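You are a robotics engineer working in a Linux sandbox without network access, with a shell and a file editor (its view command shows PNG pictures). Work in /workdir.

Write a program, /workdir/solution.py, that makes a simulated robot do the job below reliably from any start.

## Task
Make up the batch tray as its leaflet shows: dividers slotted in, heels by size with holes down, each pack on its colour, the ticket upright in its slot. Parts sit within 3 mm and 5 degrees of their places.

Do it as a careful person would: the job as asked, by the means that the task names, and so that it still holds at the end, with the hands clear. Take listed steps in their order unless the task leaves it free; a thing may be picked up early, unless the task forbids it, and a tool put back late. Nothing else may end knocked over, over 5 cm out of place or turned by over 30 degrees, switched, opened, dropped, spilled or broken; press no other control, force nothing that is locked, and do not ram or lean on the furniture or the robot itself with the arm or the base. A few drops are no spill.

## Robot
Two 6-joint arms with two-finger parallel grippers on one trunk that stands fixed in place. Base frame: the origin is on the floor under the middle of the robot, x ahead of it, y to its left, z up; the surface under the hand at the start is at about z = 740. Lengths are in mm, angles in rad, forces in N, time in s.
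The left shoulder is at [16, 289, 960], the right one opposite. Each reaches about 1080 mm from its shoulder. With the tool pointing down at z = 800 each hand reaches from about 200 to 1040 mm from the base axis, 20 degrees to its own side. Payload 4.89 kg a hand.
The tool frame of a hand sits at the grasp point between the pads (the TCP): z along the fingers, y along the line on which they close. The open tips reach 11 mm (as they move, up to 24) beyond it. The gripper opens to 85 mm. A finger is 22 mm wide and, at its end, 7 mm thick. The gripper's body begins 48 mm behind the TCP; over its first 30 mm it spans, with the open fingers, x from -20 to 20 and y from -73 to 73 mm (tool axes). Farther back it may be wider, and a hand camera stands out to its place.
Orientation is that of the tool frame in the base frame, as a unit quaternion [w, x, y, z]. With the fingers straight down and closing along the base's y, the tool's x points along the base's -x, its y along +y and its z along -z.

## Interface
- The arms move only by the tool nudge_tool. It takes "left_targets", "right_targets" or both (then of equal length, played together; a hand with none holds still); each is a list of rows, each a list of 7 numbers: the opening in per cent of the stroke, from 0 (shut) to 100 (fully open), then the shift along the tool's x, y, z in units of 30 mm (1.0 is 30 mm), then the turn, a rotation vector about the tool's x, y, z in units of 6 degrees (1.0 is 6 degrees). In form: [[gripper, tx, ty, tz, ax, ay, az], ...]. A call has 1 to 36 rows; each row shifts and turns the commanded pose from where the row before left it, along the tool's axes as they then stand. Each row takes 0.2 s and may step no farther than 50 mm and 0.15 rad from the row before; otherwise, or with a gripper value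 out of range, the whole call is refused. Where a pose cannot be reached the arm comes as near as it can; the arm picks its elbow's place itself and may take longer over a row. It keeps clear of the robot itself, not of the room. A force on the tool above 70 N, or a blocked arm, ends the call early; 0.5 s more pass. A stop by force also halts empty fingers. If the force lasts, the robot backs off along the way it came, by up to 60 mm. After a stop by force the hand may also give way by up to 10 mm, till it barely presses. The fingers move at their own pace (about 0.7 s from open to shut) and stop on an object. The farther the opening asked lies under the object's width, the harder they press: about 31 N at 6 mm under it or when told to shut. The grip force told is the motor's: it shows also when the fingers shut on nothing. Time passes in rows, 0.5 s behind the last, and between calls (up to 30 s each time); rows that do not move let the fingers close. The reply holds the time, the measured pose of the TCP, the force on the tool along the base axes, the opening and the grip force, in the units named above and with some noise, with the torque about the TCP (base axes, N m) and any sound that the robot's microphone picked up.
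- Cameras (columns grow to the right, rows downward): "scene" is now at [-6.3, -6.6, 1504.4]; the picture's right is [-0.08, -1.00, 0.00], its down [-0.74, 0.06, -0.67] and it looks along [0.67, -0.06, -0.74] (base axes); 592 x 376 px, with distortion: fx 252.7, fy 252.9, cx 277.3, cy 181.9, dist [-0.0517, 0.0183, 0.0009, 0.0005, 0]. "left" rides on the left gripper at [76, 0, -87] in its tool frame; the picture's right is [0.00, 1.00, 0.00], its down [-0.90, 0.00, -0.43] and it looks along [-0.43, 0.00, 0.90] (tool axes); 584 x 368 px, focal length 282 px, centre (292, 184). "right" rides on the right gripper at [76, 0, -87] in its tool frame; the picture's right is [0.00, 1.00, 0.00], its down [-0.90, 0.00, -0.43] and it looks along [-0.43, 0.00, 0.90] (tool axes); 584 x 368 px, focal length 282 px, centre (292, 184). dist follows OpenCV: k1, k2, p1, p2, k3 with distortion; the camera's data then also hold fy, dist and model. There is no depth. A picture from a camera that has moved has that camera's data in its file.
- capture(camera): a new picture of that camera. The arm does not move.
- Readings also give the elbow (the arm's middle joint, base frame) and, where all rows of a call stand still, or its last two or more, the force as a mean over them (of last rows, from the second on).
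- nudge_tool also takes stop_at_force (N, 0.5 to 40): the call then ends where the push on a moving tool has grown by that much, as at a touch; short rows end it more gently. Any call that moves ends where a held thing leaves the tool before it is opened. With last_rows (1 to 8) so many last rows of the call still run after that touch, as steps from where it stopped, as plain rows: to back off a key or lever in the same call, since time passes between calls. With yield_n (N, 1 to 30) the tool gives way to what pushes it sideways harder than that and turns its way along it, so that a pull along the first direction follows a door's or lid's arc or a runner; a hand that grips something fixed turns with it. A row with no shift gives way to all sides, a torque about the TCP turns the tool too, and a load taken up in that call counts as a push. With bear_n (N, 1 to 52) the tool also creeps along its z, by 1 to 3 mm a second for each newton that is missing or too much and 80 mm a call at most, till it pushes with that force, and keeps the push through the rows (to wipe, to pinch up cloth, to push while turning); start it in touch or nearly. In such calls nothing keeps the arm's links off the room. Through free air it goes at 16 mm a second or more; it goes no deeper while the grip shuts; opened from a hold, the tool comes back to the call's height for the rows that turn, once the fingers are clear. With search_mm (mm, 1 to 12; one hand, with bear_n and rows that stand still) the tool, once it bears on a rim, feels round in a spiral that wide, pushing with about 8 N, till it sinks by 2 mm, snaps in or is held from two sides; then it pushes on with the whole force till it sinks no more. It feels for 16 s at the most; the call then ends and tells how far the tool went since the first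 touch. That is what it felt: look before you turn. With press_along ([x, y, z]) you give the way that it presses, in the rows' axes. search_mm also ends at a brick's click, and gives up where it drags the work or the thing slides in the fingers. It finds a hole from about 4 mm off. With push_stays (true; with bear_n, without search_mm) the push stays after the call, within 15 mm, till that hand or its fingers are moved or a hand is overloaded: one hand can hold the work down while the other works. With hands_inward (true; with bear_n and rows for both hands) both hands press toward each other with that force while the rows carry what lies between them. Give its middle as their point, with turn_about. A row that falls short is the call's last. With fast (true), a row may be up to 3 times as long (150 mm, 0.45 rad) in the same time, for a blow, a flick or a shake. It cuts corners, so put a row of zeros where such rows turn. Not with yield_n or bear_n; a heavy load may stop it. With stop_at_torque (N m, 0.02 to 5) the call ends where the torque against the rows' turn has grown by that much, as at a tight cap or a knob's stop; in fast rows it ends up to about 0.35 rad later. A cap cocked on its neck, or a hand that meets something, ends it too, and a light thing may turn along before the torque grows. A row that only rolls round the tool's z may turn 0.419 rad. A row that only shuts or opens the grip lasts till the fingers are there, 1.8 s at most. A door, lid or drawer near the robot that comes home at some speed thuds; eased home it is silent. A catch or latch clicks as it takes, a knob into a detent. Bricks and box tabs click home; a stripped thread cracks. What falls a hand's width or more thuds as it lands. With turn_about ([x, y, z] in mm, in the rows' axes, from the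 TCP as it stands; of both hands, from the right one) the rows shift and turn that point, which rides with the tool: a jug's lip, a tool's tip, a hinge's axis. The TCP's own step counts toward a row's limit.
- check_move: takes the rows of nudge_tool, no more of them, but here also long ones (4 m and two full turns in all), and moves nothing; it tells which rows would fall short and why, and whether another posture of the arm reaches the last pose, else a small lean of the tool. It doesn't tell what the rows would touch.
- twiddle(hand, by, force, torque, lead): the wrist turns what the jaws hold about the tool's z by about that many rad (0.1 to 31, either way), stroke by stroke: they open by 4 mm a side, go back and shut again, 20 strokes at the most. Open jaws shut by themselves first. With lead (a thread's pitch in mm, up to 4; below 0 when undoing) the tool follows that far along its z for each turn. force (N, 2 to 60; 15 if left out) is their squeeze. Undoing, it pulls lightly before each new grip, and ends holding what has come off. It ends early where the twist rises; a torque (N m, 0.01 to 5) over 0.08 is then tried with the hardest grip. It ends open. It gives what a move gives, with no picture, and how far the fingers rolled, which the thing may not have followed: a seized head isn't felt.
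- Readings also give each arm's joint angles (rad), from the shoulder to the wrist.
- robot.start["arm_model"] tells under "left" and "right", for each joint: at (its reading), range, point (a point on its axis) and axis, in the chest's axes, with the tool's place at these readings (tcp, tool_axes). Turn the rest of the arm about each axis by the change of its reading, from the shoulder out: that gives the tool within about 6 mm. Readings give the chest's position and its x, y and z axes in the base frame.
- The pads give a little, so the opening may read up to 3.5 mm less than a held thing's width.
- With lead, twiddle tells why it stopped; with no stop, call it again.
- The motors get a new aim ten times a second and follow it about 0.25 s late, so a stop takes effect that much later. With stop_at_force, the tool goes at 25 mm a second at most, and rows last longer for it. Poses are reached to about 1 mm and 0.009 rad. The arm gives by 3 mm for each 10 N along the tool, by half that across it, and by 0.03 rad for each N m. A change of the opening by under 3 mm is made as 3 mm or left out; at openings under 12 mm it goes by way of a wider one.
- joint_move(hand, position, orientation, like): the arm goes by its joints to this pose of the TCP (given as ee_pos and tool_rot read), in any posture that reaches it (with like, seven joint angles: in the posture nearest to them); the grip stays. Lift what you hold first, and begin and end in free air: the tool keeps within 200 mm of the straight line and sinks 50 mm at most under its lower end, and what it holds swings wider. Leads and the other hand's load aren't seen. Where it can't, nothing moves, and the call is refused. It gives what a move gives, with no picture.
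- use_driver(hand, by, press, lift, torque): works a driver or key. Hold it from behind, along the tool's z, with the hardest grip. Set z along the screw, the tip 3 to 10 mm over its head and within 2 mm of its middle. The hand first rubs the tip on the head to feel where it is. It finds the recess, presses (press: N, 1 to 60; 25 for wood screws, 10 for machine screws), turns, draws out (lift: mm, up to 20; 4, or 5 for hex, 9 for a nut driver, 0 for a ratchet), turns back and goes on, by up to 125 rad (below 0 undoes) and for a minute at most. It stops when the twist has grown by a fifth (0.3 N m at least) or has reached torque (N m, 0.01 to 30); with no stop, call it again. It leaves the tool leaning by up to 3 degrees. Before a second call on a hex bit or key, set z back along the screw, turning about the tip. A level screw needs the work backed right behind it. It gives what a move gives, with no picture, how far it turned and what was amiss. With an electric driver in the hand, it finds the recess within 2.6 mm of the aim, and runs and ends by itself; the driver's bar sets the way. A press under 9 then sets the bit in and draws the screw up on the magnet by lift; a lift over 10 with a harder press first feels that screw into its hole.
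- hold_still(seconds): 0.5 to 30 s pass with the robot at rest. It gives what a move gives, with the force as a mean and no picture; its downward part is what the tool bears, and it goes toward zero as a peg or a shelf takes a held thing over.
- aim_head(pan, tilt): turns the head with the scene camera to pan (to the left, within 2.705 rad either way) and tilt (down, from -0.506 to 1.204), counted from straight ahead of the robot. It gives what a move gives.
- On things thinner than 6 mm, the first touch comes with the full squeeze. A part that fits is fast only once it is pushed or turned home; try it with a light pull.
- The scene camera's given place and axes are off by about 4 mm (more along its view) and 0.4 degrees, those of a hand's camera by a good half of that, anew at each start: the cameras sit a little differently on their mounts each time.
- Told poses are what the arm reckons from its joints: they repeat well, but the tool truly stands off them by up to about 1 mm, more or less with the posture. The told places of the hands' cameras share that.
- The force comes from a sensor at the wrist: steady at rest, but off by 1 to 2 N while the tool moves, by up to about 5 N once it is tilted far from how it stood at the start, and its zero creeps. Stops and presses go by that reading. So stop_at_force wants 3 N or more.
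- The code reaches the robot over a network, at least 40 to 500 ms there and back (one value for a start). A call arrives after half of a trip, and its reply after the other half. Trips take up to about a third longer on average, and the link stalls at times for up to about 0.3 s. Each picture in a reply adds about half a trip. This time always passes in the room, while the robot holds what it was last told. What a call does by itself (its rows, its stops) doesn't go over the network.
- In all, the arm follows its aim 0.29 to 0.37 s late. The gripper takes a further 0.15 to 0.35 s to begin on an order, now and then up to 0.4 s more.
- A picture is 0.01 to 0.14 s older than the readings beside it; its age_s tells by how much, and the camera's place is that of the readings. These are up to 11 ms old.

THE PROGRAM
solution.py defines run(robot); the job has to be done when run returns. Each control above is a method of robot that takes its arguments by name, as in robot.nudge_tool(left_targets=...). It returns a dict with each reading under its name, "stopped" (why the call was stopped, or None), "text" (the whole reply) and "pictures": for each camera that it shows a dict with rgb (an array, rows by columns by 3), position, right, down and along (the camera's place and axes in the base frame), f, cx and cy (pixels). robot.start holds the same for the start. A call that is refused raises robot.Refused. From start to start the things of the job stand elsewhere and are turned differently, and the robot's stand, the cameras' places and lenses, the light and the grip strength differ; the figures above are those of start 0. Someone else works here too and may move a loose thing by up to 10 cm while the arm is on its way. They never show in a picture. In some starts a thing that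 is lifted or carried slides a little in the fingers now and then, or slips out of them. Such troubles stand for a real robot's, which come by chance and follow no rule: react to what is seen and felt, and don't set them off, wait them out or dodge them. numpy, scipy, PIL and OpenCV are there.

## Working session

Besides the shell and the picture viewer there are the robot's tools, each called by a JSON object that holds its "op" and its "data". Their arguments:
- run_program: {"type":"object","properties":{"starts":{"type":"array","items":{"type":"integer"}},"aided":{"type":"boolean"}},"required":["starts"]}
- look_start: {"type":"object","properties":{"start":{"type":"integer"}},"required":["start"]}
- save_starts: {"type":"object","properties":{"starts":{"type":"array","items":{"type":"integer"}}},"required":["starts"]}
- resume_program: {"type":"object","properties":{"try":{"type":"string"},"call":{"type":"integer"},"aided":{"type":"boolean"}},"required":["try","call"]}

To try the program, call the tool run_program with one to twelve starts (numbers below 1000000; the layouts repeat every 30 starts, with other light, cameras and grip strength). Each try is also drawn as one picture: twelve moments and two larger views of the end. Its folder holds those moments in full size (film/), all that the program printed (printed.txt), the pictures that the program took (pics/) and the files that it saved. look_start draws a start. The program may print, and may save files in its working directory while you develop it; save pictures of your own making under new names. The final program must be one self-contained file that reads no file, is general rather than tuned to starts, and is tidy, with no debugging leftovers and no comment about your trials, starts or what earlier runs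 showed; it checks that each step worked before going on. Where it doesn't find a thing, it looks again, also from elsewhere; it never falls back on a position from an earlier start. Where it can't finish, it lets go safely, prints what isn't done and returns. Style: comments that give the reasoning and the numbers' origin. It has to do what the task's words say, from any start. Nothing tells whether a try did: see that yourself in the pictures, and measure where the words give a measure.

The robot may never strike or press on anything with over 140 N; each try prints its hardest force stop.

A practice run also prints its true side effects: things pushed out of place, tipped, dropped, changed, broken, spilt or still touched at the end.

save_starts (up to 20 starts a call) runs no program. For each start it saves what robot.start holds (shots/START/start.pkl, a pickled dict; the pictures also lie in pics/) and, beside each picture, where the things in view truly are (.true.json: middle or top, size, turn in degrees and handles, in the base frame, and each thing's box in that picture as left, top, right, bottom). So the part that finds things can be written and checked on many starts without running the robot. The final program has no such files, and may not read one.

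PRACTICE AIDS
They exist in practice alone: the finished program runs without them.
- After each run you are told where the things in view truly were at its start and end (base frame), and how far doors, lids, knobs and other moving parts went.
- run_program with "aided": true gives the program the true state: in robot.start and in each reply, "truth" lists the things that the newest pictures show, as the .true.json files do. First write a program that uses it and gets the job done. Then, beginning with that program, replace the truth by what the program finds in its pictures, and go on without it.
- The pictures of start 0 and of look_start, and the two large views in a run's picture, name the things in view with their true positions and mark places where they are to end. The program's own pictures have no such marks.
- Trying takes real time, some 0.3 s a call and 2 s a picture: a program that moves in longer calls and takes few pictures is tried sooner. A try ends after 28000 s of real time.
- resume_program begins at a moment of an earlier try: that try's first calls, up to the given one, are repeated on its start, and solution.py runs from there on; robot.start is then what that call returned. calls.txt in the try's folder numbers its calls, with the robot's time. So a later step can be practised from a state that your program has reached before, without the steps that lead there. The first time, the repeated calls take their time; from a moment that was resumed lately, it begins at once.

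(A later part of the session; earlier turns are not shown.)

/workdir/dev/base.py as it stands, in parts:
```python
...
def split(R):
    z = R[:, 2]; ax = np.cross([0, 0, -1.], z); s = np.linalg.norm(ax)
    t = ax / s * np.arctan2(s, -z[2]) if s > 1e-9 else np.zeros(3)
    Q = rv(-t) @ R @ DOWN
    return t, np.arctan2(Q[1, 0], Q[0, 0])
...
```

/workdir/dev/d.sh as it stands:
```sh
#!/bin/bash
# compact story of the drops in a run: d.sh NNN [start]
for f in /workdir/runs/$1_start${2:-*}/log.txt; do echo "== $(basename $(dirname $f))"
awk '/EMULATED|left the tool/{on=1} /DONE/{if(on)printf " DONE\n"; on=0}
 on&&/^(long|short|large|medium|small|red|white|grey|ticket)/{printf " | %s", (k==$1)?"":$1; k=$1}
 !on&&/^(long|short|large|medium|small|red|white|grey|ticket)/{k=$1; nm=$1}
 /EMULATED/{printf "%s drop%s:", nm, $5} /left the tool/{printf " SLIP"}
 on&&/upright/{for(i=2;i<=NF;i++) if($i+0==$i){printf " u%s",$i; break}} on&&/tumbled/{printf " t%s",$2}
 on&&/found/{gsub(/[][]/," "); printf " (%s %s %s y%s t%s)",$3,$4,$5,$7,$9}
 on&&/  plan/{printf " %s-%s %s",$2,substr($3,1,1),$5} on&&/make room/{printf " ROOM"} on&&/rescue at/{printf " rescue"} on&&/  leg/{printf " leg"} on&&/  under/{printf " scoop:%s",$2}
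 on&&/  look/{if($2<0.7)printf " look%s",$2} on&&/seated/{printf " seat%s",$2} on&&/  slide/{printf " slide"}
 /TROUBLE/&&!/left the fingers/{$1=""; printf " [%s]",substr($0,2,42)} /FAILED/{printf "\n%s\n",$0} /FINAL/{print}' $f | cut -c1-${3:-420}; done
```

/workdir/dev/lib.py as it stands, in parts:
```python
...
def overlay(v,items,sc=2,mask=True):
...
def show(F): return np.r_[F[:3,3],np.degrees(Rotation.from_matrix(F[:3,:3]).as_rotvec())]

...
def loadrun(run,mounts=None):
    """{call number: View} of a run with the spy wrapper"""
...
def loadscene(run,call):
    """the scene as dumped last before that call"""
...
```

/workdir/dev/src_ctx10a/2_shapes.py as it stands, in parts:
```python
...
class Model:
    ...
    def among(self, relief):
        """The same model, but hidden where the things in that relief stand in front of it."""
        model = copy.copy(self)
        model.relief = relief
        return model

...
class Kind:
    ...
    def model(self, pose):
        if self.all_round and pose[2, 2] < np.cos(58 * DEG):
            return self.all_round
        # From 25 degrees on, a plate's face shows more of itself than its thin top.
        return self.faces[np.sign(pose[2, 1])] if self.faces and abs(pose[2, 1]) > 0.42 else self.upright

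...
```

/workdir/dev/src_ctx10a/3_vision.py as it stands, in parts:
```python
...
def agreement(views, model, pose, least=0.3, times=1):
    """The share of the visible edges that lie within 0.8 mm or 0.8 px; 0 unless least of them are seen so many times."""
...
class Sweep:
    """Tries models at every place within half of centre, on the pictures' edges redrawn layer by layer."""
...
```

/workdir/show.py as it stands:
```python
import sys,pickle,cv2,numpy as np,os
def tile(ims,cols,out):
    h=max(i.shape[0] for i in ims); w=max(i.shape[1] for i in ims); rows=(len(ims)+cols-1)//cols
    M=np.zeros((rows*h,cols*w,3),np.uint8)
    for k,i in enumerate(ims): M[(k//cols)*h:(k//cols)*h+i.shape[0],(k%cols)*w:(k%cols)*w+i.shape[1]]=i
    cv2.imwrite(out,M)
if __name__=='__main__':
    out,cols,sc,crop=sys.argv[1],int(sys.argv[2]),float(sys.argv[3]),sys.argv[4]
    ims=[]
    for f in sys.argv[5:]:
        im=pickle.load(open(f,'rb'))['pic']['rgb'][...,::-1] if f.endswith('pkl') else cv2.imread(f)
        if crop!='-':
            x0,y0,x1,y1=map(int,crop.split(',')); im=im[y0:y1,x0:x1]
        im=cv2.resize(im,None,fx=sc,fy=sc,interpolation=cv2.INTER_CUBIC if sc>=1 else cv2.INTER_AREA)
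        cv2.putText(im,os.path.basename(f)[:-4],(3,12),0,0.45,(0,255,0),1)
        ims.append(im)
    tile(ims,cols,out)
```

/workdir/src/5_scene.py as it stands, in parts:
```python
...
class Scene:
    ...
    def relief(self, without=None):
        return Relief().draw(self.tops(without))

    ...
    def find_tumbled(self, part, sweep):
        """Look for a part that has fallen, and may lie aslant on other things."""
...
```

```bash
cd /workdir && dev/d.sh 044 '*' 330
```

```text
== 044_start151
long drop12: u0.34 t0.84 (0.1 -0.2 -0.8 y0.2 t5) |  Plan-r 5.8 seat1.1 DONE
long drop10: u0.29 t0.78 (-0.5 0.4 0.1 y0.0 t0) |  Plan-l 5.3 seat-0.4 DONE
short drop4: u0.31 t0.85 (0.2 -0.3 -0.1 y179.7 t90) |  Relay-l 11.9 seat0.6 DONE
short drop6: u0.24 t0.88 (-0.2 0.4 0. y179.8 t90) |  Relay-l 11.9 seat-0.2 DONE
ticket drop5: u0.46 t0.91 (0.3 0.3 1.1 y-0.1 t58) |  leg u0.49 t0.98 (-0.2 -0.3 0.5 y-0.4 t90) |  rescue leg slide leg slide leg slide leg slide leg slide leg slide leg slide look0.31 [the fallen ticket is not where it should b] u0.39 t1.0 (-0. 0.2 -0.7 y0.2 t90) |  rescue leg slide scoop:True seat1.9 DONE
FINAL [] [0.3 0.3 0.1 0.4 0.9]
== 044_start152
long drop11: u0.24 t0.95 (0.2 0.4 -0.5 y0.5 t93) |  Relay-l 12.2 seat-0.6 DONE
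long drop6: u0.59 t0.86 (0.3 0.5 0.5 y0.2 t0) |  Plan-l 4.2 seat-0.4 DONE
short drop4: u0.23 t0.98 (0.4 -0.3 0.3 y-179.8 t0) |  Plan-l 3.7 seat-1.0 DONE
short drop5: u0.18 t0.92 (0.2 -0.4 0.5 y-179.7 t0) |  Plan-l 4.1 seat-0.1 DONE
ticket drop4: u0.35 t0.97 (-0.5 0.1 -1.3 y-0.4 t90) |  rescue leg slide leg slide leg slide leg slide leg slide leg slide leg slide leg slide leg slide leg slide leg slide leg slide [the fallen ticket could not be slid to the] u0.41 t0.91 (-1. -0.3 -0.6 y0.2 t90) |  rescue scoop:True seat1.9 DONE
FINAL [] [0.2 0.5 0.1 0.2 0.9]
== 044_start153
long drop3: u0.62 t0.96 (0.4 -0.1 1.1 y0.4 t90) |  Relay-l 12.6 seat-0.2 DONE
long drop9: u0.63 t0.86 (-0.1 1.2 -0.2 y0.0 t0) |  Plan-l 4.4 seat0.2 DONE
short drop4: u0.33 t0.98 (0.6 0.7 0.4 y-0.4 t0) |  Plan-l 3.7 seat-0.8 DONE
short drop3: u0.33 t0.94 (-1.1 0.4 0.7 y0.0 t0) |  Plan-l 3.9 seat-1.1 DONE
ticket drop10: u0.55 t1.0 (0.1 -0.3 -1. y0.4 t90) |  [there is no place to take the fallen ticke] u0.57 t0.99 (0.2 0.2 -1.4 y0.4 t90) |  [there is no place to take the fallen ticke] u0.55 t0.99 (0. -0. -1.3 y0.5 t90) |  [there is no place to take the fallen ticke] u0.54 t0.99 (0.2 -0.2 -1.3 y0.6 t90) |  [there is no place to tak
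FAILED the ticket would not go into its place Traceback (most recent call last):
== 044_start154
long drop12: u0.44 t0.86 (0.3 0.9 -0.2 y0.1 t5) |  Plan-l 5.4 seat0.0 DONE
long drop14: u0.4 t0.65 u0.56 t0.43 u0.61 t0.6 u0.78 t0.63 u0.61 t0.62 u0.48 t0.64 u0.39 t0.64 (long divider was yfound t(most)
FAILED the long divider was not found Traceback (most recent call last):
 ({kind} was not y t) (long divider was yfound t)
== 044_start155
long drop1: u0.64 t0.9 (0.1 0.8 -0. y-0.2 t3) |  Plan-l 12.8 seat-0.0 DONE
long drop9: u0.6 t0.96 (0.4 0. -0.4 y0.3 t90) |  Relay-l 16.8 seat0.6 DONE
short drop4: u0.99 (0.8 0.2 0. y-0.4 t0) DONE
short drop6: u0.52 t0.96 (-0.6 0.4 0.6 y179.5 t0) |  Plan-l 4.3 seat-0.2 DONE
ticket drop10: u0.62 t1.0 (-0.7 -0.2 0.7 y0.2 t90) |  leg u0.69 t0.99 (-0.5 0. -0.1 y-0.3 t90) |  rescue leg slide leg slide leg slide leg slide leg slide leg slide leg slide look0.43 [the fallen ticket is not where it should b] u0.33 t0.96 (-0.8 -0.5 -0. y-0.4 t90) |  rescue leg slide leg slide look0.49 [the fallen ticket is no
FAILED the ticket was not found Traceback (most recent call last):
 ({kind} was not y t) (ticket was not y t)
== 044_start156
long drop3: u0.42 t0.88 (-0.3 -0.4 0.1 y0.1 t90) |  Relay-l 15.8 seat-1.2 DONE
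long drop7: u0.52 t0.96 (-0.3 0.3 -0.4 y0.1 t90) |  Relay-l 13.9 seat0.6 DONE
short drop5: u0.26 t0.96 (0.2 -0.3 0.8 y-180.0 t0) |  Plan-l 4.9 seat-1.3 DONE
short drop3: u0.23 t0.96 (0.6 0.3 0.8 y179.5 t0) |  Plan-l 5.1 seat-0.9 DONE
ticket drop5: u0.52 t1.0 (0.5 0.2 0.2 y0.0 t90) |  rescue leg look0.67 slide look0.6 leg look0.56 slide look0.41 [the fallen ticket is not where it should b] u0.45 t0.67 u0.52 t0.99 u0.39 t0.98 (-0.1 0.3 0.5 y0.3 t90) |  rescue leg slide leg slide leg slide look0.32 [the fallen ticket is not where it should b] u0.44 t0.93 (-0. -
FAILED the ticket would not go into its place Traceback (most recent call last):
```

```bash
cd /workdir && awk '/^ticket/{on=1} on' runs/044_start156/log.txt | grep -v picture | grep -v 'the force on the tool changed' | cut -c1-170 | head -64
```

```text
ticket t=488.1 at [ 975.79   52.28  747.91   -0.     -0.   -110.19] off [-124.75   72.56   -4.09    0.      0.    -24.18]
  plan Plan right price 36.1 grasp 28.9 to [ 82. 132.  12.  -0.]
  look 0.92 [-0.   -0.74 -0.14] TRUE-est [ 0.5  0.1 -0.4] yaw 0.3 tilt 0
  grip 1.5 of 2.0 opening 48 [0.6, -0.1, 0.4]
  carry lifts [0 0 0 0 0 0 0 0]
  EMULATED DROP at row 5
TROUBLE the part has left the fingers
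  upright ticket 0.52 [900.47 -79.69 748.46   0.     0.   -87.9 ]
  tumbled 1.0 [975.58 -45.53 740.95  71.66 -66.31 -66.54]
  found TRUE-est [0.5 0.2 0.2] yaw 0.0 tilt 90
ticket t=519.5 at [975.58 -45.53 740.95  71.66 -66.31 -66.54] off [-27.19  65.53 -11.05  90.29   0.35  -0.36]
  rescue at [ 609.77  300.01  740.     -0.     -0.   -111.95] right 11.680296743947146 [  23.88   -0.     70.6  -178.66    0.     21.94]
  leg right 14.2 [948.15 -47.43 740.     0.     0.   -86.01] -> [923.84  90.44 740.     0.     0.   -86.01]
  look 0.67 [ 18.13 -21.85  -0.2 ] TRUE unseen
  #186 t=533.4 stopped: stopped in row 1 (right hand): the force on the tool passed its limit at 70 N (the readings are from after the stop); the commanded pose is now th
  slide: [ 0.81 -0.13  1.27  0.34 -0.35  0.08] [-1.2, -2.3, 9.1]
  look 0.6 [34.79  6.98  2.55] TRUE unseen
  leg left 9.7 [933.22  56.23 740.     0.     0.   -83.46] -> [933.22 128.23 740.     0.     0.   -83.46]
  look 0.56 [36.61 15.72  0.09] TRUE unseen
  slide: [ 5.56  0.74 13.41  0.35 -0.37 -0.  ] [0.4, 2.2, 5.1]
  look 0.41 [ 26.05 -11.95  -0.17] TRUE unseen
TROUBLE the fallen ticket is not where it should be
  upright ticket 0.45 [804.01 223.89 748.01   0.     0.   -83.76]
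  tumbled 0.67 [849.91 212.69 743.95  91.48   3.93   6.17]
  upright ticket 0.52 [ 896.87 -475.21  747.99   -0.     -0.   -179.5 ]
  tumbled 0.99 [984.13 -43.13 741.36  72.3  -67.15 -64.94]
  upright ticket 0.39 [910.25 -29.17 748.56   0.     0.   -80.61]
  tumbled 0.98 [983.91 -42.81 741.06  71.85 -66.39 -65.32]
  found TRUE-est [-0.1  0.3  0.5] yaw 0.3 tilt 90
ticket t=615.3 at [983.91 -42.81 741.06  71.85 -66.39 -65.32] off [-29.32  74.03 -10.94  90.71   0.42   0.74]
  rescue at [ 609.77  300.01  740.     -0.     -0.   -111.95] right 11.680296743947146 [  23.88   -0.     70.6  -178.66    0.     21.94]
  leg right 12.0 [956.52 -45.08 740.     0.     0.   -85.27] -> [929.16  30.09 740.     0.     0.   -85.27]
  look 1.0 [-0.16 -0.74  0.16] TRUE unseen
  slide: [-1.43 -3.16  1.44  0.37 -0.1   0.22] [2.5, -6.0, 9.9]
  look 0.78 [16.89  7.73  3.01] TRUE unseen
  leg right 14.3 [938.25  13.9  740.     0.     0.   -82.26] -> [924.36  92.68 740.     0.     0.   -82.26]
  look 0.77 [ 0.01 -0.29 -0.17] TRUE unseen
  slide: [-0.11 -1.8   0.68  0.39 -0.59 -0.2 ] [2.5, -4.5, 9.6]
  look 0.74 [24.03  6.37  4.13] TRUE unseen
  leg left 9.7 [933.91  69.73 740.     0.     0.   -78.13] -> [933.91 133.73 740.     0.     0.   -78.13]
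  look 0.86 [-0.47  0.13 -0.17] TRUE unseen
  slide: [-1.79 -1.97  1.33  0.24 -0.68  0.19] [-1.1, -3.1, 10.8]
  look 0.32 [37.    0.04  0.67] TRUE unseen
TROUBLE the fallen ticket is not where it should be
  upright ticket 0.44 [ 800.05   69.27  748.15   -0.     -0.   -160.13]
  tumbled 0.93 [964.37 103.64 741.58  79.11 -53.23 -51.36]
  found TRUE-est [-0.  -0.1  0. ] yaw 0.2 tilt 90
ticket t=691.8 at [964.37 103.64 741.58  79.11 -53.23 -51.36] off [-176.77   64.74  -10.42   90.27   14.41   15.15]
  rescue at [ 609.77  300.01  740.     -0.     -0.   -111.95] right 11.680296743947146 [  23.88   -0.     70.6  -178.66    0.     21.94]
  leg left 7.3 [939.04  92.99 740.     0.     0.   -67.23] -> [1012.92  295.96  740.      0.      0.    -67.23]
  look 0.94 [-0.24 -0.34  0.27] TRUE unseen
  slide: [-0.4  -1.92  0.41  0.11 -0.27 -0.28] [-2.1, -3.2, 9.9]
  look 0.44 [ 24.3  -17.1    8.12] TRUE unseen
TROUBLE the fallen ticket is not where it should be
  upright ticket 0.3 [908.32 -81.1  751.79   0.     0.   -83.21]
  tumbled 0.93 [1029.13  283.14  741.32   82.94  -44.83  -42.51]
  found TRUE-est [-0.4  0.3  0.1] yaw -0.1 tilt 90
ticket t=729.5 at [1029.13  283.14  741.32   82.94  -44.83  -42.51] off [-351.32  141.86  -10.68   89.3    23.28   24.08]
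  rescue at [ 609.77  300.01  740.     -0.     -0.   -111.95] right 11.680296743947146 [  23.88   -0.     70.6  -178.66    0.     21.94]
  leg left 7.4 [1006.4   267.72  740.      0.      0.    -55.91] -> [956.4  354.32 740.     0.     0.   -55.91]
  look 0.99 [-0.42 -0.54  0.18] TRUE unseen
  slide: [-1.49 -2.16  0.89  0.01 -0.48 -0.29] [1.3, -3.1, 10.3]
  look 0.98 [ 9.99 -1.2   1.19] TRUE unseen
  leg left 2.8 [961.01 345.38 740.     0.     0.   -54.73] -> [878.28 359.97 740.     0.     0.   -54.73]
```

View /workdir/runs/044_start156/film.png

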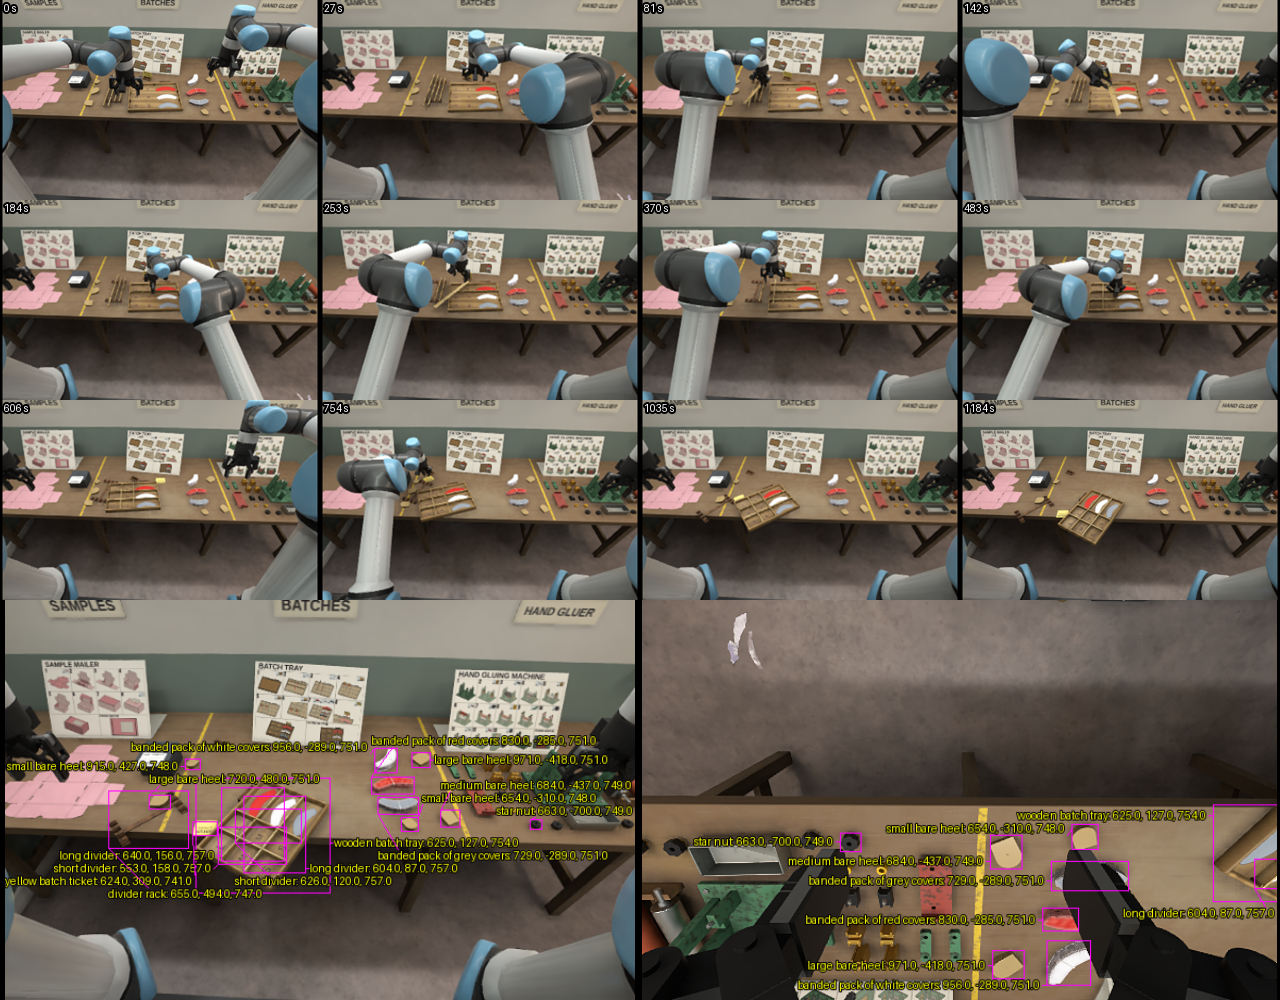

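```bash
cd /workdir && awk '/^ticket/{on=1} on' runs/044_start156/log.txt | grep -B1 ' look' | grep -v '^--' | paste - - | cut -c1-70 | head -12; cat dev/pic.py
```

```text
  #169 picture right	  look 0.92 [-0.   -0.74 -0.14] TRUE-est [ 0.5  0
  #184 picture right	  look 0.67 [ 18.13 -21.85  -0.2 ] TRUE unseen
  #192 picture right	  look 0.6 [34.79  6.98  2.55] TRUE unseen
  #195 picture left	  look 0.56 [36.61 15.72  0.09] TRUE unseen
  #203 picture left	  look 0.41 [ 26.05 -11.95  -0.17] TRUE unseen
  #230 picture right	  look 1.0 [-0.16 -0.74  0.16] TRUE unseen
  #238 picture right	  look 0.78 [16.89  7.73  3.01] TRUE unseen
  #240 picture right	  look 0.77 [ 0.01 -0.29 -0.17] TRUE unseen
  #248 picture right	  look 0.74 [24.03  6.37  4.13] TRUE unseen
  #251 picture left	  look 0.86 [-0.47  0.13 -0.17] TRUE unseen
  #259 picture left	  look 0.32 [37.    0.04  0.67] TRUE unseen
  #269 picture left	  look 0.94 [-0.24 -0.34  0.27] TRUE unseen
exec(open('/workdir/dev/lib.py').read())
# usage: pic.py out scale run:call run:call ...
out,sc=sys.argv[1],float(sys.argv[2]); ims=[]; cache={}
for a in sys.argv[3:]:
    r,k=a.split(':'); r=glob.glob(f'/workdir/runs/{r}')[0]
    V=cache.setdefault(r,None) or loadrun(r); cache[r]=V
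    v=V[int(k)] if int(k)>0 else list(V.values())[int(k)]
    im=cv2.resize(np.ascontiguousarray(v.rgb[...,::-1]),None,fx=sc,fy=sc,interpolation=cv2.INTER_CUBIC)
    cv2.putText(im,a+' '+v.hand,(3,14),0,.5,(0,255,0),1); ims.append(im)
n=2 if len(ims)<=4 else 3
n=min(n,len(ims))
while len(ims)%n: ims.append(ims[0]*0)
cv2.imwrite(out,np.vstack([np.hstack(ims[i:i+n]) for i in range(0,len(ims),n)]))
```

```bash
cd /workdir && python3 dev/pic.py v/a.png 1 '044*156:184' '044*156:230' '044*156:240' '044*156:259'
```

```text
(no output)
```

View /workdir/v/a.png

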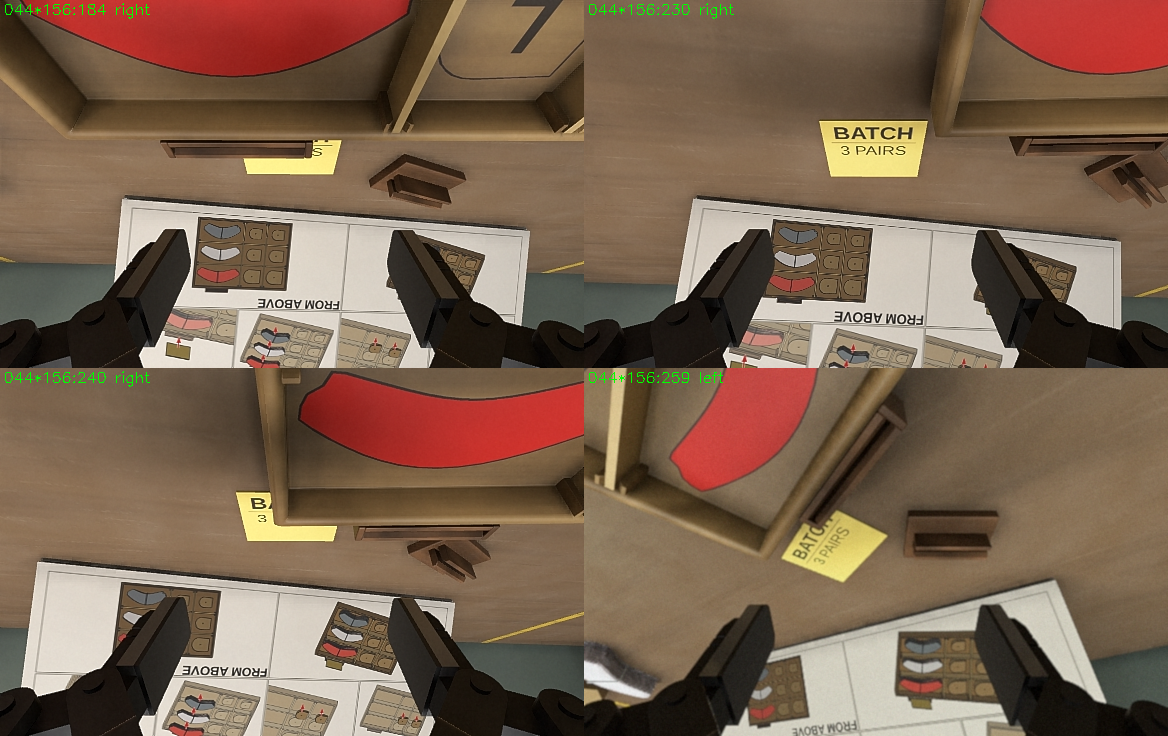

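```bash
cd /workdir && awk '/^ticket/{on=1} on' runs/044_start155/log.txt | grep -v picture | grep -v 'the force on the tool changed' | cut -c1-130 | grep -A40 '  under' | head -24; awk '/^ticket/{on=1} on' runs/044_start155/log.txt | grep -E '  leg|  look|TROUBLE' | awk '/leg/{gsub(/[][]/," "); printf "\n%s (%d %d)->(%d %d)",$2,$4,$5,$11,$12} /look/{gsub(/[][]/," "); printf " look %s %d %d",$2,$3,$4} /TROUBLE/{printf " T"}' | head -24; echo; grep -A8 'DROP at row 14' runs/044_start154/log.txt | cut -c1-100
```

```text
  under True [ 0.4  -0.14  0.25  0.01  0.16 -0.26]
  carry lifts [0 0 0 0 0 0 0 0 0 1 2 4 4 5 6 6 6 7 7 7 7 7 0 0 0 0 0 2 3 3 3 0 0 0 0 0 0 0 0 0]
  held TRUE-est [ 0.6  0.1 -2.4] yaw -0.5 tilt 0
  tray 0.15 [-0.09 -1.01  0.45]
TROUBLE the ticket could not be put down
  upright ticket 0.5 [690.17 -35.32 748.89  -0.    -0.   -92.76]
  tumbled 0.99 [754.12 -20.43 747.73  69.31 -69.6  -69.28]
  found TRUE-est [-0.3 -0.6 -0.4] yaw -179.8 tilt 90
ticket t=1028.9 at [754.12 -20.43 747.73  69.31 -69.6  -69.28] off [  2.59 -15.19  -4.27  90.21  -0.24  -0.16]
  rescue at [ 461.5  -180.02  740.     -0.     -0.    -90.08] right 3.015594110201772 [ -0.     0.    71.32   0.   180.     0.  ]
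  leg right 4.9 [726.63 -20.34 746.63   0.12  -0.21 -90.19] -> [750.26 -24.51 746.63   0.12  -0.21 -90.19]
  look 0.99 [-0.17  0.04 -0.06] TRUE unseen
  tray 0.91 [-0.31  0.32 -0.1 ]
  slide: [ 0.8   1.21  0.5  -0.47 -0.34  0.16] [-5.5, 1.4, 10.1]
  upright ticket 0.56 [754.49 -19.62 748.01   0.     0.   -89.93]
  tumbled 0.99 [754.64 -20.26 747.26  69.07 -68.76 -69.5 ]
  found TRUE-est [-0.3 -0.5 -0.9] yaw 179.9 tilt 90
ticket t=1064.8 at [754.64 -20.26 747.26  69.07 -68.76 -69.5 ] off [  2.52 -14.84  -4.74  89.51   0.23   0.04]
  rescue at [ 461.5  -180.02  740.     -0.     -0.    -90.08] right 3.0153548051913504 [ -0.     0.    71.32   0.   180.     0.  ]
  leg right 4.9 [727.14 -20.32 746.5   -0.29   0.48 -89.86] -> [743.14 -48.03 746.5   -0.29   0.48 -89.86]
  look 0.99 [ 0.16 -0.45 -0.08] TRUE unseen
  tray 0.93 [ 0.41 -0.09  0.02]
  slide: [ 0.46  1.95 -0.52 -0.22  0.09  0.08] [-0.7, 1.8, 3.3]
  upright ticket 0.57 [753.63 -22.51 747.99  -0.    -0.   -90.89]
 look 0.95 0 0 T
shove (8 808)->(0 817) look 1.0 0 0
left (807 96)->(833 -52) look 0.87 0 0 look 1.0 -2 -14
right (833 -38)->(818 -124) look 1.0 0 0 look 0.96 -1 -8
right (817 -116)->(826 -138) look 1.0 0 0 look 1.0 0 -6
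right (825 -132)->(829 -109) look 1.0 0 0 look 1.0 0 3
right (830 -112)->(818 -133) look 1.0 0 0 look 1.0 0 0
right (819 -132)->(823 -109) look 1.0 0 0 look 1.0 0 1
right (824 -111)->(865 -223) look 1.0 0 0 look 0.43 27 -26 T
right (864 -200)->(853 -230) look 0.84 0 0 look 0.86 -2 -4
right (854 -225)->(836 -246) look 0.89 0 0 look 0.49 -3 26 T
right (840 -242)->(730 -261) look 0.91 0 0 look 0.43 -17 18 T
right (749 -265)->(708 -241) look 0.95 0 0 look 0.93 -19 12
right (726 -256)->(708 -240) look 0.96 0 0 look 0.92 -6 3
right (714 -245)->(695 -229) look 0.92 0 0 look 0.6 0 2
right (695 -232)->(641 -168) look 0.6 -7 0 look 1.0 -13 16
right (652 -185)->(461 -180) look 1.0 0 0 look 0.42 -36 16 T
right (493 -170)->(461 -180) look 1.0 0 0 look 0.32 0 17 T
right (465 -178)->(461 -180) look 1.0 0 0 look 1.0 0 2
right (463 -179)->(461 -180) look 1.0 0 0 look 1.0 0 2
right (463 -180)->(461 -180) look 1.0 0 0 look 1.0 0 1
right (463 -180)->(461 -180) look 1.0 0 0 look 1.0 0 1 T
right (726 -20)->(750 -24) look 0.99 0 0
right (727 -20)->(743 -48) look 0.99 0 0

  EMULATED DROP at row 14
TROUBLE the part has left the fingers
  #73 picture right
  #75 picture right
  #77 picture right
  upright long divider 0.4 [ 689.5  -151.08  746.      0.      0.     90.12]
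  tumbled 0.65 [620.5  -24.13 757.68   3.22   3.95 -77.25]
  #79 picture left
  #80 picture right
```

```bash
cd /workdir && cat > t38.py <<'EOF'
exec(open('dev/lib.py').read())
run=glob.glob('runs/'+sys.argv[1])[0]; ks=eval(sys.argv[2])
sc,part,m=loadscene(run,ks[0]); V=loadrun(run,m); views=[V[k] for k in ks]; kind=part.kind; relief=sc.relief(without=part)
print([t for t in views[1].truth if all(w in t['name'] for w in str(kind).split())])
s,p=sc.find_tumbled(part,Sweep(views,part.near[:2],130,kind.half_length+45)); M=kind.model(p).among(relief)
print(s,show(p@kind.middle),[round(agreement([v],M,p),2) for v in views])
cv2.imwrite('v/a.png',np.vstack([overlay(v,[(M,p)],sc=2)[:560] for v in views[:2]]))
EOF
python3 t38.py '044*154' '[73,75,77]'
```

```text
[{'name': 'long divider', 'centre': [689.0, -60.0, 757.0], 'size': [319.0, 4.0, 22.0], 'yaw': -90.0, 'tilt': 0, 'foot_top_z': [746.0, 768.0]}, {'name': 'long divider', 'centre': [621.0, -24.0, 769.0], 'size': [319.0, 4.0, 22.0], 'yaw': -77.0, 'tilt': 5, 'foot_top_z': [746.0, 792.0]}]
0.6477532919000767 [620.69 -25.02 768.64   3.22   3.95 -77.25] [0.51, 0.77, 0.64]
```

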